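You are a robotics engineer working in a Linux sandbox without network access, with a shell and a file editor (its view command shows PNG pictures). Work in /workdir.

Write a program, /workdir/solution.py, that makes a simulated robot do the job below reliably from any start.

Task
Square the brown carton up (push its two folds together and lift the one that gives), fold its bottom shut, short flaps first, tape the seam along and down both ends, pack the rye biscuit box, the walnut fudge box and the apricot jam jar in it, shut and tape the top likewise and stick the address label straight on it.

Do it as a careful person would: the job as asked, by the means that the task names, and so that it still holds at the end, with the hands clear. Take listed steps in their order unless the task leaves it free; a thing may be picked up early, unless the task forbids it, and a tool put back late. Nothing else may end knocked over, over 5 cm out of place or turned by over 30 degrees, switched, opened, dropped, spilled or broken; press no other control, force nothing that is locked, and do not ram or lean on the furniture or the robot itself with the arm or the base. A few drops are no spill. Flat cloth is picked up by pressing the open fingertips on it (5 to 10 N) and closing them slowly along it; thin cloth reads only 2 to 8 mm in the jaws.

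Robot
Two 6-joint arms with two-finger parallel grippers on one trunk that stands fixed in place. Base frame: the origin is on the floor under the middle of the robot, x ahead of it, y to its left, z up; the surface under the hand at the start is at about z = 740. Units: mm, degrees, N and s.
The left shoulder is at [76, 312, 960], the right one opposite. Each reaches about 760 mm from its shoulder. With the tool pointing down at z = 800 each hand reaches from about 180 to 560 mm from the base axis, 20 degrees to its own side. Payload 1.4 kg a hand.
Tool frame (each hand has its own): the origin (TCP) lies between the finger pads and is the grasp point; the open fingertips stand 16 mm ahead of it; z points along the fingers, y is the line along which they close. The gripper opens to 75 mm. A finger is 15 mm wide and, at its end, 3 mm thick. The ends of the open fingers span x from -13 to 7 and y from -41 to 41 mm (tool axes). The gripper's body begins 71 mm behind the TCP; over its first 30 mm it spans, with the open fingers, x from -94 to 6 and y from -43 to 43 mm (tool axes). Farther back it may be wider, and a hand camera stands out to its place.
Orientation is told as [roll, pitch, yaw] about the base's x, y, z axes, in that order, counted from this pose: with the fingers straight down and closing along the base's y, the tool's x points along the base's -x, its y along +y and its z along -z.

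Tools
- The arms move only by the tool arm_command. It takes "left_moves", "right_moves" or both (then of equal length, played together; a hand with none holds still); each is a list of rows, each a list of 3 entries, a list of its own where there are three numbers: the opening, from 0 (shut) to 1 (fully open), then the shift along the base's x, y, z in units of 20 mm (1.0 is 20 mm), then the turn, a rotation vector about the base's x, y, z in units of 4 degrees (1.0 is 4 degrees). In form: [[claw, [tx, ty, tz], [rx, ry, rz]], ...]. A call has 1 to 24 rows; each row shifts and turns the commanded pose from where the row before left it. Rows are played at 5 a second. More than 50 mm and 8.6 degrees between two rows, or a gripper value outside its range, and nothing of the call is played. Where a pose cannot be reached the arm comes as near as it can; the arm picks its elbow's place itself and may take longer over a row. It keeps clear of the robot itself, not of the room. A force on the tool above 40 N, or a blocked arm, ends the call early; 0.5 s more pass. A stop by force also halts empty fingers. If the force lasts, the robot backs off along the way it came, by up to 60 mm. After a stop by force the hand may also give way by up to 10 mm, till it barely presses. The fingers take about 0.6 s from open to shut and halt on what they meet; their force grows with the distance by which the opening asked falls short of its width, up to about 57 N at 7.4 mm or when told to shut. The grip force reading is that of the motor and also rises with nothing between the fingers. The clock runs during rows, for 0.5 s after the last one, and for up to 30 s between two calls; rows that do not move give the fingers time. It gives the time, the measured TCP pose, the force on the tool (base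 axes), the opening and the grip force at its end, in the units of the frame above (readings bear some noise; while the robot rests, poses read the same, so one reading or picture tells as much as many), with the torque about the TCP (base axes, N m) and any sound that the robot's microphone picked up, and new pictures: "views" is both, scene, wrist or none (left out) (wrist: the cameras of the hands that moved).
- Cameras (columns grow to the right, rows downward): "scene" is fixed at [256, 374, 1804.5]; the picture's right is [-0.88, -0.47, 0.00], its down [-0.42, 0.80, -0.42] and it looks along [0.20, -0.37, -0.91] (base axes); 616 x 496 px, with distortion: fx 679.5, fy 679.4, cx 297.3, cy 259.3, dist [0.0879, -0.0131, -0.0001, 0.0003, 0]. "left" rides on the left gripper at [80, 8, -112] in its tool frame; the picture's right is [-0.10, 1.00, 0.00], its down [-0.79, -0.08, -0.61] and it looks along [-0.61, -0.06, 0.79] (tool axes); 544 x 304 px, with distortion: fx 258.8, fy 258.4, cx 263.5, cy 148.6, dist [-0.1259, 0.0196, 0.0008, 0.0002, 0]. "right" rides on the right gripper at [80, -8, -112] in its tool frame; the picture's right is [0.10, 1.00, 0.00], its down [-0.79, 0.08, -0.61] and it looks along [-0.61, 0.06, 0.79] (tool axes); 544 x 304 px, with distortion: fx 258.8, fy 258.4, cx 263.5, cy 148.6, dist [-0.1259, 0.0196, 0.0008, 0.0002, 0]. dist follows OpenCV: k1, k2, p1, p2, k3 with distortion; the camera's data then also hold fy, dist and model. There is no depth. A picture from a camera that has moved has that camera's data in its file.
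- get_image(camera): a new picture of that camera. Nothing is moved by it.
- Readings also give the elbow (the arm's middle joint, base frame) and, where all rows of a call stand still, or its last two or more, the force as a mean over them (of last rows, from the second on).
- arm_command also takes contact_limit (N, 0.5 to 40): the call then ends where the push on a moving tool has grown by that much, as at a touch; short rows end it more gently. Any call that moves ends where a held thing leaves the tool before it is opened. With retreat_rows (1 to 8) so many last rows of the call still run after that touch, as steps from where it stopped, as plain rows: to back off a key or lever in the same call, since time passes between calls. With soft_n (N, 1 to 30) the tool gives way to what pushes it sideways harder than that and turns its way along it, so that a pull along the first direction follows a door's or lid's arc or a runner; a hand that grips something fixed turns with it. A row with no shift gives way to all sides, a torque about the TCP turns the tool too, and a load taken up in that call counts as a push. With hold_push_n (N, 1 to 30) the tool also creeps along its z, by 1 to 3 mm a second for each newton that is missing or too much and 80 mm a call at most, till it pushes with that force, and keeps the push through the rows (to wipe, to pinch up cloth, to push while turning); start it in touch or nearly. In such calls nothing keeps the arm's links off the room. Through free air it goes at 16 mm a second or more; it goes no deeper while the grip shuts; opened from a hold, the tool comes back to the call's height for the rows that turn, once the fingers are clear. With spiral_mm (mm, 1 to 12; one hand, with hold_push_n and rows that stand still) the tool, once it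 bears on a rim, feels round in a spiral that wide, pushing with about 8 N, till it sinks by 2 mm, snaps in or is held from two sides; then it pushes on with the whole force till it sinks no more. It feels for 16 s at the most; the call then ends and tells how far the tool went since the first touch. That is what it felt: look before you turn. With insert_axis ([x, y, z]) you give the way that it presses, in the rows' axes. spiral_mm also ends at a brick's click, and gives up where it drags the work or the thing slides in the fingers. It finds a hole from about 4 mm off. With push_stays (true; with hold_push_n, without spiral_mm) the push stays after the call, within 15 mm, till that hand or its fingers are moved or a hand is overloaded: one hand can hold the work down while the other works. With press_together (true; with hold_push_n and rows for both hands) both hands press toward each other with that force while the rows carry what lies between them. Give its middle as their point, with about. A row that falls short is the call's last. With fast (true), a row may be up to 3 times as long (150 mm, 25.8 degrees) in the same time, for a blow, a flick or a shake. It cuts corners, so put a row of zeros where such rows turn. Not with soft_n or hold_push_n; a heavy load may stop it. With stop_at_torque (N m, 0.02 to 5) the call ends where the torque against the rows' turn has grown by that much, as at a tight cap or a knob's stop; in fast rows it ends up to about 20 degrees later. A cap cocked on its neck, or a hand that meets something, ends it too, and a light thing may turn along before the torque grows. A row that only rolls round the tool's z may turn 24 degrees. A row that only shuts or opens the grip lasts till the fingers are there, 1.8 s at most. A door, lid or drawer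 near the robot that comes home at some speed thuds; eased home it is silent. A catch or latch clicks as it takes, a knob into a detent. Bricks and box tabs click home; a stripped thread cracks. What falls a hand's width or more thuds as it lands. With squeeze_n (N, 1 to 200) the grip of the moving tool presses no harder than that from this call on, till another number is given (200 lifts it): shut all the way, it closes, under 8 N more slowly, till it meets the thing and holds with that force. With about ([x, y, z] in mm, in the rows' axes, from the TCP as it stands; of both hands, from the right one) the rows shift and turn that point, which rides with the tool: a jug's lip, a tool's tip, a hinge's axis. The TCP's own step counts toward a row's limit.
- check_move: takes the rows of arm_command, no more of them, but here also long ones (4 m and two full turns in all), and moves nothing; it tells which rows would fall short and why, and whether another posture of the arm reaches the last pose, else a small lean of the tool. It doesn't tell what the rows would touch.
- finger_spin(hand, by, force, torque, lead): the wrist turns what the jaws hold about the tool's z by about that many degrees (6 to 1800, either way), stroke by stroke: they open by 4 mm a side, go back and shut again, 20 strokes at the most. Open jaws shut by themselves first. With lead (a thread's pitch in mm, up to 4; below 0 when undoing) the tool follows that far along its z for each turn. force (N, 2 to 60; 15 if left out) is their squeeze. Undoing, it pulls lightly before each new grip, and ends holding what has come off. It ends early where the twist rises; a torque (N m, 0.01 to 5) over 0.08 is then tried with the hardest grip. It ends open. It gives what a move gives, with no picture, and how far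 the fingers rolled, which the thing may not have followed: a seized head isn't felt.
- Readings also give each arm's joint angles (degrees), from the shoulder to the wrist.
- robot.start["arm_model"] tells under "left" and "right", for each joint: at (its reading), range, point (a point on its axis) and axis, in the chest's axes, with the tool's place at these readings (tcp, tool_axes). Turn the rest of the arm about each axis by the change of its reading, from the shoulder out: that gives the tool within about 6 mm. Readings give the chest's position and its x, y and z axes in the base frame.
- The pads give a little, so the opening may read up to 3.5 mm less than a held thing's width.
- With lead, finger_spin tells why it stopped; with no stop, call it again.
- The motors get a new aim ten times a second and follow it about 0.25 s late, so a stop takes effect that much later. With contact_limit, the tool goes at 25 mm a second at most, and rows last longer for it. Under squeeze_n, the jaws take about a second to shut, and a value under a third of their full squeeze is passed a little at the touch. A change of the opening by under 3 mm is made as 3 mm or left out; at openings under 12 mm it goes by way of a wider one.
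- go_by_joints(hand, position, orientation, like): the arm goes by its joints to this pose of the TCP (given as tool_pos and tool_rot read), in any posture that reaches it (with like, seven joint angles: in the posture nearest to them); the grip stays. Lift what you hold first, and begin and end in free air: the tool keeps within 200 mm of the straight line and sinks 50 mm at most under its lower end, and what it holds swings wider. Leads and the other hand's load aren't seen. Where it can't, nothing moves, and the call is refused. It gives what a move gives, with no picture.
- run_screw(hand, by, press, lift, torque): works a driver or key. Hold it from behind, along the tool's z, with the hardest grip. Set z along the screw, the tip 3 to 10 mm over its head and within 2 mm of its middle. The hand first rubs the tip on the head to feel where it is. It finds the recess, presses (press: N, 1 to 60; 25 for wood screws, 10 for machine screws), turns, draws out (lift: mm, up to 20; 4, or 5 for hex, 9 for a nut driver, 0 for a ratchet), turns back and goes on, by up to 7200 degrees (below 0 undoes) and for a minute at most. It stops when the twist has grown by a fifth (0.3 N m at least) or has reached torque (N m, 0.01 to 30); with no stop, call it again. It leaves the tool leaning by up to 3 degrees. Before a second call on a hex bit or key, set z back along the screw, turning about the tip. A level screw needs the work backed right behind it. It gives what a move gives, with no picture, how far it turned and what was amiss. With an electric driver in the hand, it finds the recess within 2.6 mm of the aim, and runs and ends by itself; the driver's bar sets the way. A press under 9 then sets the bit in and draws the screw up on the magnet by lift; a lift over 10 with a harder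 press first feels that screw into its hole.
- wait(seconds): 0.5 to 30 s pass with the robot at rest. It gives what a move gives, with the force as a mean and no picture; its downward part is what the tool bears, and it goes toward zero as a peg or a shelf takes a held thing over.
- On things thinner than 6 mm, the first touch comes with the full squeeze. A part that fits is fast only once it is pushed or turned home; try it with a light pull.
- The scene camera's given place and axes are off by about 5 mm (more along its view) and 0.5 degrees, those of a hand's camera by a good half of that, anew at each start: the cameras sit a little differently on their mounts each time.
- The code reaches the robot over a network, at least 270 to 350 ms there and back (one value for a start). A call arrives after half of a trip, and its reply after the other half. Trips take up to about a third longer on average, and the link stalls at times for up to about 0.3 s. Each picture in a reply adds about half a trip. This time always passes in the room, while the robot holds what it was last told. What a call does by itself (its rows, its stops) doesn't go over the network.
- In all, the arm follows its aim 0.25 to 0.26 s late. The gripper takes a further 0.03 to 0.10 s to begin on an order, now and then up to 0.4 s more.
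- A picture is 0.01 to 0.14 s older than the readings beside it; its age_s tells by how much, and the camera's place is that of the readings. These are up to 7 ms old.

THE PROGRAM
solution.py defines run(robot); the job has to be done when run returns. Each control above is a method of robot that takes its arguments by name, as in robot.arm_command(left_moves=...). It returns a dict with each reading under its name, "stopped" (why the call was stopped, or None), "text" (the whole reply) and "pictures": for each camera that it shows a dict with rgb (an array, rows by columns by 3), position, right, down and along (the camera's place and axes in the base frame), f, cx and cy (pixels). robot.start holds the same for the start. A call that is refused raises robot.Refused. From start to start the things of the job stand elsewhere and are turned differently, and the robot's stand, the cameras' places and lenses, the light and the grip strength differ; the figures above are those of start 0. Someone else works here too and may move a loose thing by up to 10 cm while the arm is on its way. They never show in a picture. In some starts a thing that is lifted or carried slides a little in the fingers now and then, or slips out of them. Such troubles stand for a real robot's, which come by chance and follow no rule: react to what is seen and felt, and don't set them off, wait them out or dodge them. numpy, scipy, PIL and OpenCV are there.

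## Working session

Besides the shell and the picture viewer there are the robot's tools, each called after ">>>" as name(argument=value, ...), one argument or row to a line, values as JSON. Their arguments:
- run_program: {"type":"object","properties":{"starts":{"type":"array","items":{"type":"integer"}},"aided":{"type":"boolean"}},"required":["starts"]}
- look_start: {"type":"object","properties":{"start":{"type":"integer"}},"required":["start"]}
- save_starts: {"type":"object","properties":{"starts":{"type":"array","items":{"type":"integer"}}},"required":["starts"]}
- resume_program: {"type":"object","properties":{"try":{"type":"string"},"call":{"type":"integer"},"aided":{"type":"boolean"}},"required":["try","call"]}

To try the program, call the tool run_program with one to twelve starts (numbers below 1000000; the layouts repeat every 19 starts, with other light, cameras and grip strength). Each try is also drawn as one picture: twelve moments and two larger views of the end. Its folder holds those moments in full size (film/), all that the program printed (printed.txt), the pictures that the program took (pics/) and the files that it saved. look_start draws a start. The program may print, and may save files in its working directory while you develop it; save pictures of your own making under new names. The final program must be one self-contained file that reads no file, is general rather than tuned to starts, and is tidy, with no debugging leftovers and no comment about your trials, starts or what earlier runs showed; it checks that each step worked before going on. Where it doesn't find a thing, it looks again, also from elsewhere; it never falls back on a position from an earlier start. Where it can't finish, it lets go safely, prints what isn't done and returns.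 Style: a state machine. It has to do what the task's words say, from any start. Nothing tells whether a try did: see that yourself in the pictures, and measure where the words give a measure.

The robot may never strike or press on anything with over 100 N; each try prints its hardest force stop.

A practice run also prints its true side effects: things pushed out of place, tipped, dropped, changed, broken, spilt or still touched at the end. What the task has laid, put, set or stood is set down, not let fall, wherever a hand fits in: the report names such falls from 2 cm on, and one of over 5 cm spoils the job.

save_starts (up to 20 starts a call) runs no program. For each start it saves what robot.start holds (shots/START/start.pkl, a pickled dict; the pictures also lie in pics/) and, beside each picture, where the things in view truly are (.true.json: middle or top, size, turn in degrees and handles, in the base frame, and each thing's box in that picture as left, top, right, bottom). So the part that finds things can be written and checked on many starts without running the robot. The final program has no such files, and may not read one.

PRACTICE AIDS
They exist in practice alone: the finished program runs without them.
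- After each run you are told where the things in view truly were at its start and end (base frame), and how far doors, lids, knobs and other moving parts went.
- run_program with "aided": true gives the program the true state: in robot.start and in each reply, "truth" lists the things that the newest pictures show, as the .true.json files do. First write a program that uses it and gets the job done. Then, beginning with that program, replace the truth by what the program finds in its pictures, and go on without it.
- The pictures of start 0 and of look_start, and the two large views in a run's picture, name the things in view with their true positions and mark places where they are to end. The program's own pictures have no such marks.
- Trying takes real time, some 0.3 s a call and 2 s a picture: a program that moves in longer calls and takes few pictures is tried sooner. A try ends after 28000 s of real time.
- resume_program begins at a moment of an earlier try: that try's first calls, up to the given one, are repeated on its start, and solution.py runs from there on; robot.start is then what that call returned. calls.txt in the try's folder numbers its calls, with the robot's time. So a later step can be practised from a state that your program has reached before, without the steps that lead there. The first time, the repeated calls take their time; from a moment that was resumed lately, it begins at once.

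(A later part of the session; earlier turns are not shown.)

>>> run_program(
  starts=[122,125,126,127,128,129,130,131,132,133,141,147],
  aided=true,
)

```text
start 122: the program ran to its end; ended at 1366 s after 566 calls; force stops 0; side effects: none; picture: runs/144_start122/film.png
truly, at the start (base frame, mm): brown carton middle [323.0, 127.0, 742.0], turned -85.0 degrees; rye biscuit box middle [366.0, 346.0, 760.0], turned 100.0 degrees; brown carton inside top [276.0, 123.0, 818.0], turned -85.0 degrees; walnut fudge box middle [228.0, 386.0, 758.0], turned -2.0 degrees; apricot jam jar middle [466.0, 367.0, 765.0], turned -105.0 degrees; address label middle [429.0, -219.0, 815.0], turned -90.0 degrees; brown carton back bottom flap middle [244.0, -30.0, 751.0], turned to 0.0 degrees (shut 90.0, open 0.0); brown carton back wall middle [335.0, -23.0, 751.0], turned to 178.0 degrees (shut 90.0, open 0.0); brown carton front bottom flap middle [232.0, 119.0, 742.0], turned to 0.0 degrees (shut 90.0, open 0.0); brown carton left bottom flap middle [234.0, 145.0, 748.0], turned to 0.0 degrees (shut 90.0, open 0.0); brown carton left wall middle [321.0, 152.0, 748.0], turned to 2.0 degrees (shut 90.0, open 0.0); brown carton back top flap middle [426.0, -15.0, 751.0], turned to 0.0 degrees (shut 90.0, open 0.0); brown carton front top flap middle [414.0, 134.0, 742.0], turned to 0.0 degrees (shut 90.0, open 0.0); brown carton left top flap middle [408.0, 159.0, 748.0], turned to 0.0 degrees (shut 90.0, open 0.0); label feeder middle [459.0, -219.0, 777.0], turned -90.0 degrees; parcel leaflet middle [639.0, 38.0, 873.0], turned -90.0 degrees
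truly, at the end (base frame, mm): brown carton middle [360.0, -43.0, 795.0], turned 143.0 degrees; address label middle [385.0, -15.0, 850.0], turned -127.0 degrees; red tape gun middle [413.0, -381.0, 769.0], turned 1.0 degrees
truly, parts that move: brown carton back bottom flap turns from 90 (shut) to 0 (open) degrees: 0 at the start, -36.1 to 90.8 on the way, 90.1 at the end; brown carton back wall turns from 90 (shut) to 0 (open) degrees: 178 at the start, 45 to 178 on the way, 91.4 at the end; brown carton front bottom flap turns from 90 (shut) to 0 (open) degrees: 0 at the start, -22.8 to 90.4 on the way, 90 at the end; brown carton left bottom flap turns from 90 (shut) to 0 (open) degrees: 0 at the start, 0 to 106.6 on the way, 89.7 at the end; brown carton left wall turns from 90 (shut) to 0 (open) degrees: 2 at the start, 2 to 135 on the way, 88.6 at the end; brown carton back top flap turns from 90 (shut) to 0 (open) degrees: 0 at the start, -10.4 to 91 on the way, 90 at the end; brown carton front top flap turns from 90 (shut) to 0 (open) degrees: 0 at the start, -10.3 to 90.4 on the way, 90.1 at the end; brown carton left top flap turns from 90 (shut) to 0 (open) degrees: 0 at the start, -2.4 to 111.4 on the way, 89.8 at the end
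79 square;    [128] ['stopped in row 8 (right hand): the held thing left the tool; the commanded pose is now the']
141 true_up;    [411] ["left hwould meet the robot's body; short by 9.0 mm and 0.0 degrees)"]
   [413] ["left hwould meet the robot's body; short by 4.0 mm and 0.0 degrees)"]
   [414] ["left hwould meet the robot's body; short by 7.0 mm and 0.0 degrees)"]
   [415] ["left hwould meet the robot's body; short by 6.0 mm and 1.0 degrees)"]
   [416] ["left hwould meet the robot's body; short by 5.0 mm and 0.0 degrees)"]
   [417] ["left hwould meet the robot's body; short by 4.0 mm and 0.0 degrees)"]
   [418] ["left hwould meet the robot's body; short by 3.0 mm and 0.0 degrees)"]
todo [] 1038s cpu 61

start 125: the program ran to its end; ended at 1376 s after 574 calls; force stops 0; side effects: none; picture: runs/144_start125/film.png
truly, at the start (base frame, mm): brown carton middle [400.0, 132.0, 742.0], turned -108.0 degrees; rye biscuit box middle [400.0, 340.0, 760.0], turned -90.0 degrees; brown carton inside top [355.0, 147.0, 818.0], turned -108.0 degrees; walnut fudge box middle [268.0, 397.0, 758.0], turned -117.0 degrees; apricot jam jar middle [495.0, 330.0, 765.0], turned -90.0 degrees; address label middle [485.0, -220.0, 815.0], turned -90.0 degrees; brown carton back bottom flap middle [267.0, 17.0, 751.0], turned to 0.0 degrees (shut 90.0, open 0.0); brown carton back wall middle [354.0, -11.0, 751.0], turned to 178.0 degrees (shut 90.0, open 0.0); brown carton back top flap middle [441.0, -38.0, 751.0], turned to 0.0 degrees (shut 90.0, open 0.0); brown carton left bottom flap middle [324.0, 183.0, 748.0], turned to 0.0 degrees (shut 90.0, open 0.0); brown carton front bottom flap middle [313.0, 160.0, 742.0], turned to 0.0 degrees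 (shut 90.0, open 0.0); brown carton left wall middle [407.0, 156.0, 748.0], turned to 2.0 degrees (shut 90.0, open 0.0); brown carton front top flap middle [487.0, 105.0, 742.0], turned to 0.0 degrees (shut 90.0, open 0.0); brown carton left top flap middle [491.0, 130.0, 748.0], turned to 0.0 degrees (shut 90.0, open 0.0); label feeder middle [515.0, -220.0, 777.0], turned -90.0 degrees; red tape gun middle [386.0, -355.0, 769.0], turned 0.0 degrees
truly, at the end (base frame, mm): brown carton middle [410.0, -35.0, 795.0], turned 149.0 degrees; address label middle [433.0, -5.0, 850.0], turned -122.0 degrees; red tape gun middle [393.0, -348.0, 769.0], turned -2.0 degrees
truly, parts that move: brown carton back bottom flap turns from 90 (shut) to 0 (open) degrees: 0 at the start, -44.1 to 90.8 on the way, 90 at the end; brown carton back wall turns from 90 (shut) to 0 (open) degrees: 178 at the start, 45 to 178 on the way, 90.9 at the end; brown carton back top flap turns from 90 (shut) to 0 (open) degrees: 0 at the start, -10 to 90.8 on the way, 90 at the end; brown carton left bottom flap turns from 90 (shut) to 0 (open) degrees: 0 at the start, 0 to 118.4 on the way, 89.7 at the end; brown carton front bottom flap turns from 90 (shut) to 0 (open) degrees: 0 at the start, -24.3 to 90.4 on the way, 90 at the end; brown carton left wall turns from 90 (shut) to 0 (open) degrees: 2 at the start, 2 to 135 on the way, 89.1 at the end; brown carton front top flap turns from 90 (shut) to 0 (open) degrees: 0 at the start, -10.4 to 90.4 on the way, 90.1 at the end; brown carton left top flap turns from 90 (shut) to 0 (open) degrees: 0 at the start, -1.9 to 99 on the way, 89.7 at the end
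38 square;    [86] ['stopped in row 10 (right hand): the held thing left the tool; the commanded pose is now th']
   [87] ['stopped in row 4 (right hand): the held thing left the tool; the commanded pose is now the']
   [93] ["right hand out of reach, approached as far as the arm can: row 1 (row 1: the arm can't tak"]
100 true_up;   not whole todo [] 1072s cpu 64

start 126: the program ran to its end; ended at 1291 s after 538 calls; force stops 0; side effects: none; picture: runs/144_start126/film.png
truly, at the start (base frame, mm): brown carton middle [476.0, 146.0, 742.0], turned -64.0 degrees; rye biscuit box middle [523.0, 358.0, 760.0], turned -103.0 degrees; brown carton inside top [433.0, 125.0, 818.0], turned -64.0 degrees; walnut fudge box middle [379.0, 365.0, 758.0], turned -123.0 degrees; apricot jam jar middle [616.0, 320.0, 765.0], turned -95.0 degrees; address label middle [549.0, -178.0, 815.0], turned -116.0 degrees; brown carton left bottom flap middle [386.0, 130.0, 748.0], turned to 0.0 degrees (shut 90.0, open 0.0); brown carton front bottom flap middle [394.0, 106.0, 742.0], turned to 0.0 degrees (shut 90.0, open 0.0); brown carton left wall middle [465.0, 168.0, 748.0], turned to 2.0 degrees (shut 90.0, open 0.0); brown carton back bottom flap middle [460.0, -29.0, 751.0], turned to 0.0 degrees (shut 90.0, open 0.0); brown carton left top flap middle [543.0, 207.0, 748.0], turned to 0.0 degrees (shut 90.0, open 0.0); brown carton front top flap middle [558.0, 186.0, 742.0], turned to 0.0 degrees (shut 90.0, open 0.0); brown carton back wall middle [542.0, 11.0, 751.0], turned to 178.0 degrees (shut 90.0, open 0.0); label feeder middle [577.0, -191.0, 777.0], turned -116.0 degrees; brown carton back top flap middle [624.0, 51.0, 751.0], turned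 to 0.0 degrees (shut 90.0, open 0.0)
truly, at the end (base frame, mm): brown carton middle [423.0, -20.0, 795.0], turned 144.0 degrees; address label middle [446.0, 9.0, 850.0], turned -127.0 degrees; red tape gun middle [477.0, -382.0, 769.0], turned 2.0 degrees; brown carton right wall middle [386.0, 103.0, 795.0], turned to 89.3 degrees (shut 90.0, open 0.0)
truly, parts that move: brown carton left bottom flap turns from 90 (shut) to 0 (open) degrees: 0 at the start, 0 to 126 on the way, 89.7 at the end; brown carton front bottom flap turns from 90 (shut) to 0 (open) degrees: 0 at the start, -9.3 to 90.4 on the way, 90 at the end; brown carton left wall turns from 90 (shut) to 0 (open) degrees: 2 at the start, 2 to 135 on the way, 89.3 at the end; brown carton back bottom flap turns from 90 (shut) to 0 (open) degrees: 0 at the start, -31.7 to 90.8 on the way, 90 at the end; brown carton left top flap turns from 90 (shut) to 0 (open) degrees: 0 at the start, -2.4 to 99.3 on the way, 89.8 at the end; brown carton front top flap turns from 90 (shut) to 0 (open) degrees: 0 at the start, -11 to 90.4 on the way, 90.1 at the end; brown carton back wall turns from 90 (shut) to 0 (open) degrees: 178 at the start, 45 to 178 on the way, 90.7 at the end; brown carton back top flap turns from 90 (shut) to 0 (open) degrees: 0 at the start, -10.4 to 90.9 on the way, 90 at the end
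62 square;    [111] ['stopped in row 6 (right hand): the held thing left the tool; the commanded pose is now the']
pick_goods: the walnut fudge box is not in the fingers
  TROUBLE 320  ## box(-6,7,-2,1,-1,-,-10,-)
321 recover;    [334] ['stopped in row 6 (left hand): the held thing left the tool; the commanded pose is now the ']
pick_goods: stopped in row 6 (left hand): the held thing left the tool; the commanded pose is now the measured one
  TROUBLE 334  ## box(-6,7,-2,1,-1,-,-10,-11)
335 recover; todo [] 970s cpu 59

start 127: the program ran to its end; ended at 1357 s after 552 calls; force stops 0; side effects: none; picture: runs/144_start127/film.png
truly, at the start (base frame, mm): rye biscuit box middle [400.0, 317.0, 760.0], turned -94.0 degrees; brown carton inside top [346.0, 68.0, 818.0], turned -117.0 degrees; walnut fudge box middle [278.0, 333.0, 758.0], turned 22.0 degrees; apricot jam jar middle [496.0, 276.0, 765.0], turned -70.0 degrees; address label middle [491.0, -251.0, 815.0], turned -92.0 degrees; red tape gun middle [375.0, -438.0, 769.0], turned -9.0 degrees; brown carton left bottom flap middle [321.0, 109.0, 748.0], turned to 0.0 degrees (shut 90.0, open 0.0); brown carton front bottom flap middle [306.0, 88.0, 742.0], turned to 0.0 degrees (shut 90.0, open 0.0); brown carton left wall middle [399.0, 70.0, 748.0], turned to 2.0 degrees (shut 90.0, open 0.0); label feeder middle [521.0, -252.0, 777.0], turned -92.0 degrees; brown carton right top flap middle [387.0, -148.0, 744.0], turned to -0.0 degrees (shut 90.0, open 0.0); brown carton back top flap middle [402.0, -128.0, 751.0], turned to 0.0 degrees (shut 90.0, open 0.0); brown carton left top flap middle [477.0, 31.0, 748.0], turned to 0.0 degrees (shut 90.0, open 0.0); brown carton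 right wall middle [309.0, -109.0, 744.0], turned to 2.0 degrees (shut 90.0, open 0.0); brown carton front top flap middle [469.0, 6.0, 742.0], turned to 0.0 degrees (shut 90.0, open 0.0); brown carton back wall middle [320.0, -87.0, 751.0], turned to 178.0 degrees (shut 90.0, open 0.0)
truly, at the end (base frame, mm): brown carton middle [398.0, -45.0, 795.0], turned 139.0 degrees; address label middle [422.0, -16.0, 850.0], turned -130.0 degrees; red tape gun middle [372.0, -440.0, 769.0], turned -6.0 degrees; label feeder middle [521.0, -252.0, 777.0], turned -92.0 degrees
truly, parts that move: brown carton left bottom flap turns from 90 (shut) to 0 (open) degrees: 0 at the start, 0 to 111.6 on the way, 89.7 at the end; brown carton front bottom flap turns from 90 (shut) to 0 (open) degrees: 0 at the start, -21.9 to 90.4 on the way, 90 at the end; brown carton left wall turns from 90 (shut) to 0 (open) degrees: 2 at the start, 2 to 135 on the way, 87.8 at the end; brown carton right top flap turns from 90 (shut) to 0 (open) degrees: -0 at the start, -1.2 to 108.1 on the way, 89.8 at the end; brown carton back top flap turns from 90 (shut) to 0 (open) degrees: 0 at the start, -10.5 to 90.7 on the way, 90 at the end; brown carton left top flap turns from 90 (shut) to 0 (open) degrees: 0 at the start, -2.6 to 103.6 on the way, 89.7 at the end; brown carton right wall turns from 90 (shut) to 0 (open) degrees: 2 at the start, 2 to 135 on the way, 87.8 at the end; brown carton front top flap turns from 90 (shut) to 0 (open) degrees: 0 at the start, -11.4 to 90.4 on the way, 90.1 at the end
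38 square;    [84] ['stopped in row 6 (right hand): the held thing left the tool; the commanded pose is now the']
97 true_up;   not whole todo [] 1073s cpu 60

start 128: the program ran to its end; ended at 1296 s after 548 calls; force stops 0; side effects: none; picture: runs/144_start128/film.png
truly, at the start (base frame, mm): brown carton middle [344.0, 84.0, 742.0], turned -83.0 degrees; rye biscuit box middle [333.0, 250.0, 760.0], turned -179.0 degrees; brown carton inside top [297.0, 78.0, 818.0], turned -83.0 degrees; walnut fudge box middle [223.0, 294.0, 758.0], turned -80.0 degrees; apricot jam jar middle [456.0, 313.0, 765.0], turned -113.0 degrees; address label middle [401.0, -246.0, 815.0], turned -86.0 degrees; brown carton back bottom flap middle [271.0, -76.0, 751.0], turned to 0.0 degrees (shut 90.0, open 0.0); brown carton back wall middle [362.0, -65.0, 751.0], turned to 178.0 degrees (shut 90.0, open 0.0); brown carton front bottom flap middle [253.0, 73.0, 742.0], turned to 0.0 degrees (shut 90.0, open 0.0); brown carton left bottom flap middle [254.0, 98.0, 748.0], turned to 0.0 degrees (shut 90.0, open 0.0); brown carton left wall middle [341.0, 109.0, 748.0], turned to 2.0 degrees (shut 90.0, open 0.0); brown carton back top flap middle [453.0, -54.0, 751.0], turned to 0.0 degrees (shut 90.0, open 0.0); brown carton front top flap middle [435.0, 95.0, 742.0], turned to 0.0 degrees (shut 90.0, open 0.0); brown carton left top flap middle [428.0, 119.0, 748.0], turned to 0.0 degrees (shut 90.0, open 0.0); label feeder middle [431.0, -244.0, 777.0], turned -86.0 degrees; parcel leaflet middle [669.0, -6.0, 873.0], turned -94.0 degrees
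truly, at the end (base frame, mm): brown carton middle [384.0, -20.0, 795.0], turned 143.0 degrees; address label middle [399.0, 18.0, 850.0], turned -126.0 degrees; red tape gun middle [360.0, -422.0, 769.0], turned -4.0 degrees; label feeder middle [431.0, -244.0, 777.0], turned -86.0 degrees
truly, parts that move: brown carton back bottom flap turns from 90 (shut) to 0 (open) degrees: 0 at the start, -32.5 to 90.4 on the way, 90 at the end; brown carton back wall turns from 90 (shut) to 0 (open) degrees: 178 at the start, 45 to 178 on the way, 92.3 at the end; brown carton front bottom flap turns from 90 (shut) to 0 (open) degrees: 0 at the start, -7.7 to 90.4 on the way, 90 at the end; brown carton left bottom flap turns from 90 (shut) to 0 (open) degrees: 0 at the start, 0 to 122.9 on the way, 89.7 at the end; brown carton left wall turns from 90 (shut) to 0 (open) degrees: 2 at the start, 2 to 135 on the way, 87.7 at the end; brown carton back top flap turns from 90 (shut) to 0 (open) degrees: 0 at the start, -9.8 to 90.5 on the way, 90 at the end; brown carton front top flap turns from 90 (shut) to 0 (open) degrees: 0 at the start, -8.5 to 90.4 on the way, 90.1 at the end; brown carton left top flap turns from 90 (shut) to 0 (open) degrees: 0 at the start, -2.8 to 96.4 on the way, 89.7 at the end
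90 square; todo [] 979s cpu 62

start 129: the program ran to its end; ended at 2040 s after 757 calls; force stops 0; side effects: none; picture: runs/144_start129/film.png
truly, at the start (base frame, mm): rye biscuit box middle [504.0, 308.0, 760.0], turned -102.0 degrees; brown carton inside top [446.0, 91.0, 818.0], turned -120.0 degrees; walnut fudge box middle [378.0, 300.0, 758.0], turned 173.0 degrees; apricot jam jar middle [596.0, 356.0, 765.0], turned -113.0 degrees; address label middle [534.0, -203.0, 815.0], turned -93.0 degrees; brown carton back bottom flap middle [334.0, -17.0, 751.0], turned to 0.0 degrees (shut 90.0, open 0.0); brown carton right bottom flap middle [325.0, -41.0, 744.0], turned to -0.0 degrees (shut 90.0, open 0.0); brown carton back wall middle [413.0, -62.0, 751.0], turned to 178.0 degrees (shut 90.0, open 0.0); brown carton front bottom flap middle [408.0, 113.0, 742.0], turned to 0.0 degrees (shut 90.0, open 0.0); brown carton back top flap middle [492.0, -108.0, 751.0], turned to 0.0 degrees (shut 90.0, open 0.0); brown carton left bottom flap middle [424.0, 133.0, 748.0], turned to 0.0 degrees (shut 90.0, open 0.0); brown carton left wall middle [500.0, 89.0, 748.0], turned to 2.0 degrees (shut 90.0, open 0.0); brown carton front top flap middle [567.0, 22.0, 742.0], turned to 0.0 degrees (shut 90.0, open 0.0); label feeder middle [564.0, -204.0, 777.0], turned -93.0 degrees; brown carton left top flap middle [576.0, 46.0, 748.0], turned to 0.0 degrees (shut 90.0, open 0.0)
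truly, at the end (base frame, mm): brown carton middle [392.0, -41.0, 795.0], turned 146.0 degrees; address label middle [534.0, -203.0, 815.0], turned -93.0 degrees; brown carton front top flap middle [413.0, -9.0, 848.0], turned to 90.0 degrees (shut 90.0, open 0.0); brown carton right top flap middle [382.0, 57.0, 844.0], turned to 89.7 degrees (shut 90.0, open 0.0); brown carton back top flap middle [459.0, 53.0, 848.0], turned to 90.0 degrees (shut 90.0, open 0.0); brown carton left top flap middle [489.0, -12.0, 844.0], turned to 89.7 degrees (shut 90.0, open 0.0); brown carton right wall middle [351.0, 79.0, 795.0], turned to 91.5 degrees (shut 90.0, open 0.0); brown carton back wall middle [480.0, 85.0, 795.0], turned to 88.5 degrees (shut 90.0, open 0.0); brown carton left wall middle [521.0, -34.0, 795.0], turned to 91.5 degrees (shut 90.0, open 0.0); label feeder middle [565.0, -204.0, 777.0], turned -93.0 degrees; red tape gun middle [536.0, -379.0, 769.0], turned 3.0 degrees; parcel leaflet middle [799.0, 64.0, 873.0], turned -72.0 degrees
truly, parts that move: brown carton back bottom flap turns from 90 (shut) to 0 (open) degrees: 0 at the start, -31.8 to 90.8 on the way, 90.1 at the end; brown carton right bottom flap turns from 90 (shut) to 0 (open) degrees: -0 at the start, -0 to 106.5 on the way, 89.7 at the end; brown carton back wall turns from 90 (shut) to 0 (open) degrees: 178 at the start, 45 to 178 on the way, 88.5 at the end; brown carton front bottom flap turns from 90 (shut) to 0 (open) degrees: 0 at the start, -9.3 to 90.4 on the way, 90 at the end; brown carton back top flap turns from 90 (shut) to 0 (open) degrees: 0 at the start, -11.3 to 90.6 on the way, 90 at the end; brown carton left bottom flap turns from 90 (shut) to 0 (open) degrees: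 0 at the start, -0.3 to 131.5 on the way, 89.7 at the end; brown carton left wall turns from 90 (shut) to 0 (open) degrees: 2 at the start, 2 to 135 on the way, 91.5 at the end; brown carton front top flap turns from 90 (shut) to 0 (open) degrees: 0 at the start, -10.3 to 90.4 on the way, 90 at the end
97 square;    [149] ['stopped in row 10 (right hand): the held thing left the tool; the commanded pose is now th']
 [181] look bottom NO true(451,4,154,-1,0,0,11,1) err(-6,7,0,1,2,-2,0,1) s29/85 l76/188 r17/174 l81/
place_carton: the bottom is not where it was
  TROUBLE 181  ## box(-8,-3,0,-1,0,0,11,1)
182 recover;   not whole  [388] look bottom NO true(437,15,160,2,90,90,90,90) err(-9,-12,-3,0,0,0,-1,-1) s89/237 r16/254 l28/
check_seam: the carton is not to be seen
  TROUBLE 388  ## box(-4,15,3,2,90,90,90,90)
389 recover; 406 refold;  [680] look label NO true(586,-206,815,-3,0) err(-134,174,50,-30,34) s0/46 l2/67 l2/67 s0/50 s0/46 l
 [683] look label NO true(586,-206,815,-3,0) err(-134,171,48,-30,34) s0/46 l0/61 l0/61 s0/46 s0/46 l
 [708] look label NO true(-,-,-,-,-) err(-,-,-,-,-) s0/60 r0/78 l0/68 r0/78 l0/68 s0/60
press_label: the label does not lie flat
  TROUBLE 708  ## box(-8,-2,-1,-2,90,90,90,90)
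709 recover;  [732] look label NO true(-,-,-,-,-) err(-,-,-,-,-) s0/60 r0/78 l0/72 r0/78 l0/72 s0/60
press_label: the label does not lie flat
  TROUBLE 732  ## box(-8,-2,0,-2,90,90,90,90)
733 recover;  [756] look label NO true(-,-,-,-,-) err(-,-,-,-,-) s0/60 r0/78 l0/57 r0/78 l0/57 s0/60
press_label: the label does not lie flat
  TROUBLE 756  ## box(-9,-2,-1,-2,90,90,90,90)
todo ['stick the label on'] 1625s cpu 287

start 130: the program ran to its end; ended at 1332 s after 576 calls; force stops 0; side effects: none; picture: runs/144_start130/film.png
truly, at the start (base frame, mm): brown carton middle [361.0, 63.0, 742.0], turned -112.0 degrees; rye biscuit box middle [380.0, 315.0, 760.0], turned -87.0 degrees; brown carton inside top [318.0, 81.0, 818.0], turned -112.0 degrees; walnut fudge box middle [277.0, 370.0, 758.0], turned 43.0 degrees; apricot jam jar middle [477.0, 349.0, 765.0], turned -60.0 degrees; address label middle [448.0, -188.0, 815.0], turned -97.0 degrees; brown carton back bottom flap middle [221.0, -42.0, 751.0], turned to 0.0 degrees (shut 90.0, open 0.0); brown carton back wall middle [306.0, -76.0, 751.0], turned to 178.0 degrees (shut 90.0, open 0.0); brown carton front bottom flap middle [277.0, 97.0, 742.0], turned to 0.0 degrees (shut 90.0, open 0.0); brown carton left bottom flap middle [290.0, 119.0, 748.0], turned to 0.0 degrees (shut 90.0, open 0.0); brown carton left wall middle [371.0, 87.0, 748.0], turned to 2.0 degrees (shut 90.0, open 0.0); brown carton back top flap middle [391.0, -110.0, 751.0], turned to 0.0 degrees (shut 90.0, open 0.0); brown carton front top flap middle [446.0, 29.0, 742.0], turned to 0.0 degrees (shut 90.0, open 0.0); brown carton left top flap middle [452.0, 54.0, 748.0], turned to 0.0 degrees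 (shut 90.0, open 0.0); label feeder middle [478.0, -192.0, 777.0], turned -97.0 degrees
truly, at the end (base frame, mm): brown carton middle [405.0, -23.0, 795.0], turned 145.0 degrees; address label middle [430.0, 5.0, 850.0], turned -125.0 degrees; red tape gun middle [456.0, -399.0, 769.0], turned 10.0 degrees; label feeder middle [478.0, -191.0, 777.0], turned -98.0 degrees
truly, parts that move: brown carton back bottom flap turns from 90 (shut) to 0 (open) degrees: 0 at the start, -28.9 to 90.9 on the way, 90 at the end; brown carton back wall turns from 90 (shut) to 0 (open) degrees: 178 at the start, 45 to 178 on the way, 90.3 at the end; brown carton front bottom flap turns from 90 (shut) to 0 (open) degrees: 0 at the start, -22.9 to 90.4 on the way, 90 at the end; brown carton left bottom flap turns from 90 (shut) to 0 (open) degrees: 0 at the start, -0.8 to 117.8 on the way, 89.7 at the end; brown carton left wall turns from 90 (shut) to 0 (open) degrees: 2 at the start, 2 to 135 on the way, 89.7 at the end; brown carton back top flap turns from 90 (shut) to 0 (open) degrees: 0 at the start, -10.4 to 90.9 on the way, 90 at the end; brown carton front top flap turns from 90 (shut) to 0 (open) degrees: 0 at the start, -10.3 to 90.4 on the way, 90.1 at the end; brown carton left top flap turns from 90 (shut) to 0 (open) degrees: 0 at the start, -1.8 to 99.4 on the way, 89.8 at the end
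51 square; 116 square;    [155] ['stopped in row 6 (right hand): the held thing left the tool; the commanded pose is now the']
167 true_up; todo [] 1049s cpu 71

start 131: the program ran to its end; ended at 1397 s after 561 calls; force stops 0; side effects: none; picture: runs/144_start131/film.png
truly, at the start (base frame, mm): brown carton middle [405.0, 118.0, 742.0], turned -121.0 degrees; rye biscuit box middle [431.0, 425.0, 760.0], turned -55.0 degrees; brown carton inside top [365.0, 142.0, 818.0], turned -121.0 degrees; walnut fudge box middle [280.0, 378.0, 758.0], turned 2.0 degrees; apricot jam jar middle [532.0, 348.0, 765.0], turned -98.0 degrees; address label middle [481.0, -161.0, 815.0], turned -89.0 degrees; brown carton back wall middle [328.0, -11.0, 751.0], turned to 178.0 degrees (shut 90.0, open 0.0); brown carton back bottom flap middle [250.0, 36.0, 751.0], turned to 0.0 degrees (shut 90.0, open 0.0); brown carton back top flap middle [407.0, -57.0, 751.0], turned to 0.0 degrees (shut 90.0, open 0.0); brown carton front bottom flap middle [327.0, 165.0, 742.0], turned to 0.0 degrees (shut 90.0, open 0.0); brown carton left wall middle [418.0, 140.0, 748.0], turned to 2.0 degrees (shut 90.0, open 0.0); brown carton left bottom flap middle [343.0, 184.0, 748.0], turned to 0.0 degrees (shut 90.0, open 0.0); brown carton front top flap middle [483.0, 71.0, 742.0], turned to 0.0 degrees (shut 90.0, open 0.0); brown carton left top flap middle [493.0, 95.0, 748.0], turned to 0.0 degrees (shut 90.0, open 0.0); label feeder middle [512.0, -160.0, 777.0], turned -89.0 degrees; red tape gun middle [418.0, -348.0, 769.0], turned -13.0 degrees
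truly, at the end (base frame, mm): brown carton middle [405.0, -28.0, 795.0], turned 149.0 degrees; address label middle [430.0, 2.0, 850.0], turned -121.0 degrees; red tape gun middle [419.0, -350.0, 769.0], turned -13.0 degrees
truly, parts that move: brown carton back wall turns from 90 (shut) to 0 (open) degrees: 178 at the start, 45 to 178 on the way, 89.5 at the end; brown carton back bottom flap turns from 90 (shut) to 0 (open) degrees: 0 at the start, -40.5 to 90.8 on the way, 90 at the end; brown carton back top flap turns from 90 (shut) to 0 (open) degrees: 0 at the start, -10.3 to 90.8 on the way, 90.1 at the end; brown carton front bottom flap turns from 90 (shut) to 0 (open) degrees: 0 at the start, -8.3 to 90.4 on the way, 90 at the end; brown carton left wall turns from 90 (shut) to 0 (open) degrees: 2 at the start, 2 to 135 on the way, 90.5 at the end; brown carton left bottom flap turns from 90 (shut) to 0 (open) degrees: 0 at the start, 0 to 118.1 on the way, 89.7 at the end; brown carton front top flap turns from 90 (shut) to 0 (open) degrees: 0 at the start, -9.9 to 90.4 on the way, 90.1 at the end; brown carton left top flap turns from 90 (shut) to 0 (open) degrees: 0 at the start, -2.5 to 99.7 on the way, 89.8 at the end
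97 square;    [148] ['stopped in row 6 (right hand): the held thing left the tool; the commanded pose is now the']
pick_goods: the fingers came down on the rye biscuit box
  TROUBLE 338  ## box(-9,1,1,-1,6,-,-10,-)
339 recover; todo [] 1103s cpu 99

start 132: the program ran to its end; ended at 1701 s after 681 calls; force stops 0; side effects: none; picture: runs/144_start132/film.png
truly, at the start (base frame, mm): brown carton middle [353.0, 165.0, 742.0], turned -87.0 degrees; rye biscuit box middle [407.0, 386.0, 760.0], turned -98.0 degrees; brown carton inside top [306.0, 162.0, 818.0], turned -87.0 degrees; walnut fudge box middle [280.0, 408.0, 758.0], turned -69.0 degrees; apricot jam jar middle [518.0, 412.0, 765.0], turned -79.0 degrees; address label middle [448.0, -140.0, 815.0], turned -92.0 degrees; brown carton back bottom flap middle [270.0, 10.0, 751.0], turned to 0.0 degrees (shut 90.0, open 0.0); brown carton back wall middle [361.0, 15.0, 751.0], turned to 178.0 degrees (shut 90.0, open 0.0); brown carton left bottom flap middle [264.0, 185.0, 748.0], turned to 0.0 degrees (shut 90.0, open 0.0); brown carton front bottom flap middle [262.0, 159.0, 742.0], turned to 0.0 degrees (shut 90.0, open 0.0); brown carton left wall middle [352.0, 190.0, 748.0], turned to 2.0 degrees (shut 90.0, open 0.0); brown carton back top flap middle [453.0, 20.0, 751.0], turned to 0.0 degrees (shut 90.0, open 0.0); brown carton left top flap middle [439.0, 195.0, 748.0], turned to 0.0 degrees (shut 90.0, open 0.0); label feeder middle [478.0, -141.0, 777.0], turned -92.0 degrees; brown carton front top flap middle [444.0, 170.0, 742.0], turned to 0.0 degrees (shut 90.0, open 0.0); parcel leaflet middle [672.0, 76.0, 873.0], turned -95.0 degrees
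truly, at the end (base frame, mm): brown carton middle [386.0, -33.0, 795.0], turned 148.0 degrees; address label middle [408.0, -4.0, 850.0], turned -123.0 degrees; red tape gun middle [478.0, -351.0, 769.0], turned -16.0 degrees
truly, parts that move: brown carton back bottom flap turns from 90 (shut) to 0 (open) degrees: 0 at the start, -30.9 to 90.9 on the way, 90 at the end; brown carton back wall turns from 90 (shut) to 0 (open) degrees: 178 at the start, 45 to 178 on the way, 89.3 at the end; brown carton left bottom flap turns from 90 (shut) to 0 (open) degrees: 0 at the start, 0 to 109.8 on the way, 89.7 at the end; brown carton front bottom flap turns from 90 (shut) to 0 (open) degrees: 0 at the start, -24.7 to 90.4 on the way, 90 at the end; brown carton left wall turns from 90 (shut) to 0 (open) degrees: 2 at the start, 2 to 135 on the way, 90.7 at the end; brown carton back top flap turns from 90 (shut) to 0 (open) degrees: 0 at the start, -10.3 to 90.8 on the way, 90.1 at the end; brown carton left top flap turns from 90 (shut) to 0 (open) degrees: 0 at the start, -2.2 to 103.9 on the way, 89.8 at the end; brown carton front top flap turns from 90 (shut) to 0 (open) degrees: 0 at the start, -11.1 to 90.4 on the way, 90.1 at the end
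46 square; 72 square;    [114] ['stopped in row 7 (right hand): the held thing left the tool; the commanded pose is now the']
125 true_up; 145 true_up;   not whole tape: the tape gun has slipped in the fingers
  TROUBLE 306  ## box(1,-5,0,1,90,90,90,90) roller(-124,74,24) off(24,-3,-71) ax(0,2)
  not whole 307 recover;   not whole todo [] 1334s cpu 101

start 133: the program ran to its end; ended at 938 s after 401 calls; force stops 0; side effects: parcel fudge is still touched; picture: runs/144_start133/film.png
truly, at the start (base frame, mm): brown carton middle [464.0, -26.0, 742.0], turned -94.0 degrees; rye biscuit box middle [474.0, 175.0, 760.0], turned -97.0 degrees; brown carton inside top [417.0, -23.0, 818.0], turned -94.0 degrees; walnut fudge box middle [352.0, 171.0, 758.0], turned -72.0 degrees; apricot jam jar middle [603.0, 167.0, 765.0], turned -63.0 degrees; address label middle [590.0, -358.0, 815.0], turned -83.0 degrees; brown carton back bottom flap middle [364.0, -169.0, 751.0], turned to 0.0 degrees (shut 90.0, open 0.0); brown carton front bottom flap middle [373.0, -20.0, 742.0], turned to 0.0 degrees (shut 90.0, open 0.0); brown carton back wall middle [455.0, -175.0, 751.0], turned to 178.0 degrees (shut 90.0, open 0.0); brown carton left bottom flap middle [379.0, 5.0, 748.0], turned to 0.0 degrees (shut 90.0, open 0.0); brown carton left wall middle [466.0, 0.0, 748.0], turned to 2.0 degrees (shut 90.0, open 0.0); brown carton back top flap middle [546.0, -181.0, 751.0], turned to 0.0 degrees (shut 90.0, open 0.0); brown carton front top flap middle [555.0, -31.0, 742.0], turned to 0.0 degrees (shut 90.0, open 0.0); brown carton left top flap middle [553.0, -6.0, 748.0], turned to 0.0 degrees (shut 90.0, open 0.0); label feeder middle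 [621.0, -355.0, 777.0], turned -83.0 degrees
truly, at the end (base frame, mm): brown carton middle [360.0, -119.0, 795.0], turned 147.0 degrees; walnut fudge box middle [461.0, 47.0, 956.0], turned 138.0 degrees; apricot jam jar middle [603.0, 167.0, 765.0], turned -63.0 degrees; address label middle [590.0, -358.0, 815.0], turned -83.0 degrees; brown carton right top flap middle [316.0, 1.0, 882.0], turned to -1.2 degrees (shut 90.0, open 0.0); brown carton left top flap middle [489.0, -111.0, 882.0], turned to -1.5 degrees (shut 90.0, open 0.0); brown carton front top flap middle [356.0, -126.0, 885.0], turned to -12.3 degrees (shut 90.0, open 0.0); brown carton right wall middle [317.0, 1.0, 795.0], turned to 90.3 degrees (shut 90.0, open 0.0); brown carton left wall middle [488.0, -110.0, 795.0], turned to 90.3 degrees (shut 90.0, open 0.0); red tape gun middle [459.0, -540.0, 769.0], turned 38.0 degrees; brown carton right bottom flap middle [349.0, -21.0, 745.0], turned to 89.7 degrees (shut 90.0, open 0.0); brown carton left bottom flap middle [456.0, -89.0, 745.0], turned to 89.7 degrees (shut 90.0, open 0.0); brown carton front bottom flap middle [381.0, -87.0, 742.0], turned to 90.0 degrees (shut 90.0, open 0.0); parcel leaflet middle [824.0, -72.0, 873.0], turned -97.0 degrees; label feeder middle [621.0, -355.0, 777.0], turned -83.0 degrees
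truly, parts that move: brown carton back bottom flap turns from 90 (shut) to 0 (open) degrees: 0 at the start, -23.4 to 91 on the way, 90 at the end; brown carton front bottom flap turns from 90 (shut) to 0 (open) degrees: 0 at the start, -24.3 to 90.4 on the way, 90 at the end; brown carton back wall turns from 90 (shut) to 0 (open) degrees: 178 at the start, 45 to 178 on the way, 89.7 at the end; brown carton left bottom flap turns from 90 (shut) to 0 (open) degrees: 0 at the start, 0 to 121 on the way, 89.7 at the end; brown carton left wall turns from 90 (shut) to 0 (open) degrees: 2 at the start, 2 to 135 on the way, 90.3 at the end; brown carton back top flap turns from 90 (shut) to 0 (open) degrees: 0 at the start, -10.4 to 11.2 on the way, -6.4 at the end; brown carton front top flap turns from 90 (shut) to 0 (open) degrees: 0 at the start, -12.4 to 5.5 on the way, -12.3 at the end; brown carton left top flap turns from 90 (shut) to 0 (open) degrees: 0 at the start, -2 to 5.4 on the way, -1.5 at the end
51 square;    [101] ['stopped in row 6 (right hand): the held thing left the tool; the commanded pose is now the']
115 true_up; 137 true_up; pick_goods: the rye biscuit box is not in the fingers
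  TROUBLE 339  ## box(6,-9,0,0,1,-,-10,-)
340 recover; pack: the top is not where it was
  TROUBLE 388  ## box(11,-3,0,0,-1,-2,-4,-12)
389 recover; pack: the left arm cannot reach its place
  TROUBLE 392  ## box(11,-3,0,0,-1,-2,-6,-12)
393 recover; pack: the left arm cannot reach its place
  TROUBLE 396  ## box(11,-3,0,0,-1,-2,-6,-12)
397 recover; pack: the left arm cannot reach its place
  TROUBLE 400  ## box(11,-3,0,0,-1,-2,-6,-12)
todo ['pack the walnut fudge box', 'pack the apricot jam jar', 'fold and tape the top', 'put the tape gun back', 'stick the label on'] 686s cpu 50

start 141: the program ran to its end; ended at 1295 s after 556 calls; force stops 0; side effects: none; picture: runs/144_start141/film.png
truly, at the start (base frame, mm): brown carton middle [323.0, 127.0, 742.0], turned -85.0 degrees; rye biscuit box middle [366.0, 346.0, 760.0], turned 100.0 degrees; brown carton inside top [276.0, 123.0, 818.0], turned -85.0 degrees; walnut fudge box middle [228.0, 386.0, 758.0], turned -2.0 degrees; apricot jam jar middle [466.0, 367.0, 765.0], turned -105.0 degrees; address label middle [429.0, -219.0, 815.0], turned -90.0 degrees; brown carton back bottom flap middle [244.0, -30.0, 751.0], turned to 0.0 degrees (shut 90.0, open 0.0); brown carton back wall middle [335.0, -23.0, 751.0], turned to 178.0 degrees (shut 90.0, open 0.0); brown carton front bottom flap middle [232.0, 119.0, 742.0], turned to 0.0 degrees (shut 90.0, open 0.0); brown carton left bottom flap middle [234.0, 145.0, 748.0], turned to 0.0 degrees (shut 90.0, open 0.0); brown carton left wall middle [321.0, 152.0, 748.0], turned to 2.0 degrees (shut 90.0, open 0.0); brown carton back top flap middle [426.0, -15.0, 751.0], turned to 0.0 degrees (shut 90.0, open 0.0); brown carton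 front top flap middle [414.0, 134.0, 742.0], turned to 0.0 degrees (shut 90.0, open 0.0); brown carton left top flap middle [408.0, 159.0, 748.0], turned to 0.0 degrees (shut 90.0, open 0.0); label feeder middle [459.0, -219.0, 777.0], turned -90.0 degrees; parcel leaflet middle [639.0, 38.0, 873.0], turned -90.0 degrees
truly, at the end (base frame, mm): brown carton middle [374.0, -42.0, 795.0], turned 142.0 degrees; address label middle [396.0, -15.0, 850.0], turned -127.0 degrees; red tape gun middle [411.0, -381.0, 769.0], turned 1.0 degrees; label feeder middle [459.0, -219.0, 777.0], turned -90.0 degrees
truly, parts that move: brown carton back bottom flap turns from 90 (shut) to 0 (open) degrees: 0 at the start, -35.5 to 90.6 on the way, 90 at the end; brown carton back wall turns from 90 (shut) to 0 (open) degrees: 178 at the start, 45 to 178 on the way, 92.6 at the end; brown carton front bottom flap turns from 90 (shut) to 0 (open) degrees: 0 at the start, -8.9 to 90.4 on the way, 90 at the end; brown carton left bottom flap turns from 90 (shut) to 0 (open) degrees: 0 at the start, 0 to 104.9 on the way, 89.7 at the end; brown carton left wall turns from 90 (shut) to 0 (open) degrees: 2 at the start, 2 to 135 on the way, 87.4 at the end; brown carton back top flap turns from 90 (shut) to 0 (open) degrees: 0 at the start, -10.1 to 90.6 on the way, 90 at the end; brown carton front top flap turns from 90 (shut) to 0 (open) degrees: 0 at the start, -10.9 to 90.3 on the way, 90.1 at the end; brown carton left top flap turns from 90 (shut) to 0 (open) degrees: 0 at the start, -2.7 to 99.2 on the way, 89.8 at the end
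87 square;    [136] ['stopped in row 7 (right hand): the held thing left the tool; the commanded pose is now the']
   [401] ["left hwould meet the robot's body; short by 7.0 mm and 0.0 degrees)"]
todo [] 1015s cpu 64

start 147: the program ran to its end; ended at 1461 s after 581 calls; force stops 0; side effects: none; picture: runs/144_start147/film.png
truly, at the start (base frame, mm): brown carton middle [344.0, 84.0, 742.0], turned -83.0 degrees; rye biscuit box middle [333.0, 250.0, 760.0], turned -179.0 degrees; brown carton inside top [297.0, 78.0, 818.0], turned -83.0 degrees; walnut fudge box middle [223.0, 294.0, 758.0], turned -80.0 degrees; apricot jam jar middle [456.0, 313.0, 765.0], turned -113.0 degrees; address label middle [401.0, -246.0, 815.0], turned -86.0 degrees; brown carton back bottom flap middle [271.0, -76.0, 751.0], turned to 0.0 degrees (shut 90.0, open 0.0); brown carton back wall middle [362.0, -65.0, 751.0], turned to 178.0 degrees (shut 90.0, open 0.0); brown carton front bottom flap middle [253.0, 73.0, 742.0], turned to 0.0 degrees (shut 90.0, open 0.0); brown carton left bottom flap middle [254.0, 98.0, 748.0], turned to 0.0 degrees (shut 90.0, open 0.0); brown carton left wall middle [341.0, 109.0, 748.0], turned to 2.0 degrees (shut 90.0, open 0.0); brown carton back top flap middle [453.0, -54.0, 751.0], turned to 0.0 degrees (shut 90.0, open 0.0); brown carton left top flap middle [428.0, 119.0, 748.0], turned to 0.0 degrees (shut 90.0, open 0.0); brown carton front top flap middle [435.0, 95.0, 742.0], turned to 0.0 degrees (shut 90.0, open 0.0); label feeder middle [431.0, -244.0, 777.0], turned -86.0 degrees; parcel leaflet middle [669.0, -6.0, 873.0], turned -94.0 degrees
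truly, at the end (base frame, mm): brown carton middle [381.0, -25.0, 795.0], turned 143.0 degrees; address label middle [402.0, 6.0, 850.0], turned -127.0 degrees; red tape gun middle [366.0, -427.0, 769.0], turned -3.0 degrees; label feeder middle [431.0, -244.0, 777.0], turned -86.0 degrees
truly, parts that move: brown carton back bottom flap turns from 90 (shut) to 0 (open) degrees: 0 at the start, -32.9 to 90.5 on the way, 90 at the end; brown carton back wall turns from 90 (shut) to 0 (open) degrees: 178 at the start, 45 to 178 on the way, 92.4 at the end; brown carton front bottom flap turns from 90 (shut) to 0 (open) degrees: 0 at the start, -6.3 to 90.4 on the way, 90 at the end; brown carton left bottom flap turns from 90 (shut) to 0 (open) degrees: 0 at the start, 0 to 130.2 on the way, 89.7 at the end; brown carton left wall turns from 90 (shut) to 0 (open) degrees: 2 at the start, 2 to 135 on the way, 87.6 at the end; brown carton back top flap turns from 90 (shut) to 0 (open) degrees: 0 at the start, -9.8 to 90.6 on the way, 90 at the end; brown carton left top flap turns from 90 (shut) to 0 (open) degrees: 0 at the start, -1.9 to 98.2 on the way, 89.7 at the end; brown carton front top flap turns from 90 (shut) to 0 (open) degrees: 0 at the start, -8.8 to 90.4 on the way, 90.1 at the end
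make_room: the fingers came down on the walnut fudge box
  TROUBLE 46 
47 recover; 96 square; 126 square;  [535] look feeder NO true(431,-244,-86) err(4,-3,-1) r31/116 r31/117
todo [] 1145s cpu 125
```

```bash
cd /workdir; grep -n "" runs/144_start133/log.txt | awk -F'[: []+' '{n=($2==""?$3:$2)+0} n>=305' | cut -c1-150 | head -70
```

```text
223: [306] look top 0.44 true(460,6,153,0,1,1,1,1) err(11,6,-1,0,1,-2,3,-2) s101/291 r74/180 l106/202
224:307 place_car t758 |l (46,68,116) e(2,0,-3) F(1,0,-2) g45 
225:311 place_car t762 |l (10,74,65) e(1,1,-1) F(4,-1,0) g45 
226:312 place_car t764 |l (9,73,65) e(0,1,-1) F(0,0,1) g15 
227:313 place_car t766 |l (25,97,65) e(-3,0,0) F(-5,-1,2) g3 
228:314 place_car t767 |l (28,98,66) e(-5,0,2) F(-4,-1,4) g3 
229:315 place_car t768 |l (11,77,63) e(-3,0,-1) F(-2,0,0) g38 
230:316 place_car t770 |l (48,79,117) e(0,2,-2) F(1,0,-2) g38 
231:317 place_car t772 |r (-44,-139,104) e(0,0,0) F(-1,0,-1) g75 
232:319 place_car t777 |l (125,125,90) e(-1,2,-2) F(1,-3,0) g75 
233: [321] look top 0.44 true(452,32,150,0,1,1,0,1) err(11,3,-1,1,0,0,2,0) s87/271 r95/190 l103/180
234:322 spread t783 |l (13,49,117) e(2,1,0) F(-5,2,1) g0 
235:323 spread t786 |r (14,-48,119) e(-1,1,-1) F(0,-3,-1) g0 
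236:327 spread t789 |l (11,48,71) e(1,1,1) F(0,0,2) g0 |r (15,-49,77) e(-1,1,3) F(-1,0,0) g0 
237:329 spread t796 |l (9,59,114) e(-1,2,-3) F(0,0,-1) g0 |r (14,-58,116) e(-1,1,-2) F(0,-1,-2) g0 
238:330 pick_good t801 |r (-120,-574,106) e(-1,1,-1) F(2,0,-2) g75 
239:331 pick_good t804 |l (118,204,59) e(0,1,-1) F(-2,0,0) g75 
240: [333] look rye bis 0.41 true(474,265,-97) err(13,4,1) l26/64 s0/0 s0/0 l26/64 l28/64 s0/0
241:334 pick_good t811 |l (118,253,-3) e(1,1,-3) F(-5,3,-1) g75 
242: [336] look rye bis 0.79 true(474,265,-97) err(11,3,1) l36/36 s1/11
243:337 pick_good t813 |l (120,250,-33) e(1,1,0) F(0,0,1) g75 
244:338 pick_good t816 |l (119,252,-80) e(1,2,-1) F(1,-1,1) g75 
245:339 pick_good t821 |l (119,252,-82) e(0,2,-2) F(-1,1,0) g0 
246:341 recover t823 |l (120,252,-83) e(1,1,-2) F(-1,0,0) g15 
247:342 recover t824 |l (117,247,-41) e(1,3,-4) F(1,0,-2) g15 
248:343 recover t826 |l (117,248,29) e(1,4,-4) F(0,0,-1) g15 
249:344 pick_good t831 |l (119,208,58) e(0,3,-1) F(5,-1,0) g74 
250: [346] look rye bis 0.52 true(459,217,-97) err(11,2,0) l12/63 s0/0 s0/0 l12/61 l8/63 s0/0
251:347 pick_good t838 |l (107,202,-3) e(1,2,-3) F(-4,1,0) g74 
252: [349] look rye bis 0.87 true(459,217,-97) err(11,2,1) l36/36 s3/8
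253:350 pick_good t841 |l (104,196,-30) e(-2,-3,3) F(0,1,6) g74 
254:351 pick_good t843 |l (107,204,-82) e(-1,1,0) F(2,-2,0) g74 
255:352 pick_good t846 |l (108,205,-83) e(0,2,-1) F(-1,0,0) g54 
256:353 pick_good t848 |l (109,205,4) e(1,2,-4) F(0,0,-2) g54 
257:355 pack t855 |l (-3,3,136) e(2,3,-1) F(7,1,-4) g54 
258:357 pack t859 |l (-14,19,11) e(0,1,-2) F(6,1,-2) g54 
259:358 pack t864 |l (-16,35,-67) e(0,2,2) F(0,-1,3) g54 
260:359 pack t865 |l (-16,35,-68) e(0,2,2) F(0,-1,4) g64 
261:360 pack t870 |l (-4,1,135) e(1,3,-4) F(-7,-1,2) g64 
262:361 pick_good t874 |l (187,92,54) e(1,5,-2) F(-1,-1,1) g75 
263: [363] look walnut  0.47 true(349,174,-73) err(9,0,1) l23/61 s6/11 s7/11 l27/61 l27/61 s6/11
264:364 pick_good t876 |l (192,91,52) e(1,3,-4) F(-2,1,0) g75 
265: [366] look walnut  0.47 true(349,174,-73) err(10,0,0) l29/62 s5/11
266:367 pick_good t881 |l (190,95,-2) e(1,4,-2) F(-1,0,1) g75 
267: [369] look walnut  0.97 true(349,174,-73) err(10,0,0) l34/34 s0/1
268:370 pick_good t884 |l (188,92,-34) e(0,5,-1) F(1,1,1) g75 
269:371 pick_good t887 |l (189,90,-81) e(1,4,-1) F(0,1,1) g75 
270:372 pick_good t889 |l (189,90,-81) e(1,3,-2) F(0,0,0) g56 
271:373 pick_good t892 |l (181,164,-71) e(1,2,-2) F(-1,1,0) g52 
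272:374 pick_good t894 |l (179,166,-80) e(-1,2,-2) F(2,0,1) g52 
273:375 pick_good t895 |l (179,166,-81) e(0,2,-2) F(1,0,1) g75 
274:376 pick_good t897 |l (179,167,-3) e(-1,3,-4) F(-1,1,-2) g75 
275:377 pick_good t901 |l (186,150,56) e(0,4,-3) F(0,-1,-2) g75 
276: [379] look walnut  0.49 true(381,228,-97) err(12,1,1) l28/62 s6/8
277:380 pick_good t906 |l (176,167,-3) e(1,2,-3) F(-3,1,0) g75 
278: [382] look walnut  0.95 true(381,228,-97) err(10,1,1) l33/33 s4/6
279:383 pick_good t909 |l (175,165,-33) e(0,3,-1) F(0,0,1) g75 
280:384 pick_good t912 |l (178,165,-81) e(1,3,-2) F(1,-2,2) g75 
281:385 pick_good t914 |l (178,166,-82) e(1,4,-3) F(-1,0,0) g52 
282:386 pick_good t916 |l (178,165,7) e(1,4,-4) F(1,-1,-1) g52 
283:387 pack t923 |l (-4,7,135) e(1,7,-2) F(7,2,-4) g52 
284: [388] look top 0.40 true(402,-55,147,0,-1,-2,-4,-12) err(10,-4,0,1,2,2,-4,4) s0/89 s0/89 s49/120
285:390 recover t926 |l (8,117,129) e(2,4,-5) F(-6,0,0) g52 
286:391 recover t927 |l (8,117,129) e(2,4,-5) F(-5,0,0) g52 
287:392 recover t929 |l (17,117,162) e(3,4,-6) F(-6,0,1) g52 
288:394 recover t931 |l (21,121,155) e(4,3,-6) F(-5,0,0) g52 
289:395 recover t932 |l (21,121,155) e(4,3,-6) F(-4,0,0) g52 
290:396 recover t933 |l (20,120,168) e(2,3,-4) F(5,0,-5) g52 
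291:398 recover t935 |l (24,122,162) e(4,2,-6) F(-5,-1,0) g52 
292:399 recover t936 |l (24,122,162) e(4,2,-6) F(-5,0,2) g52 
```

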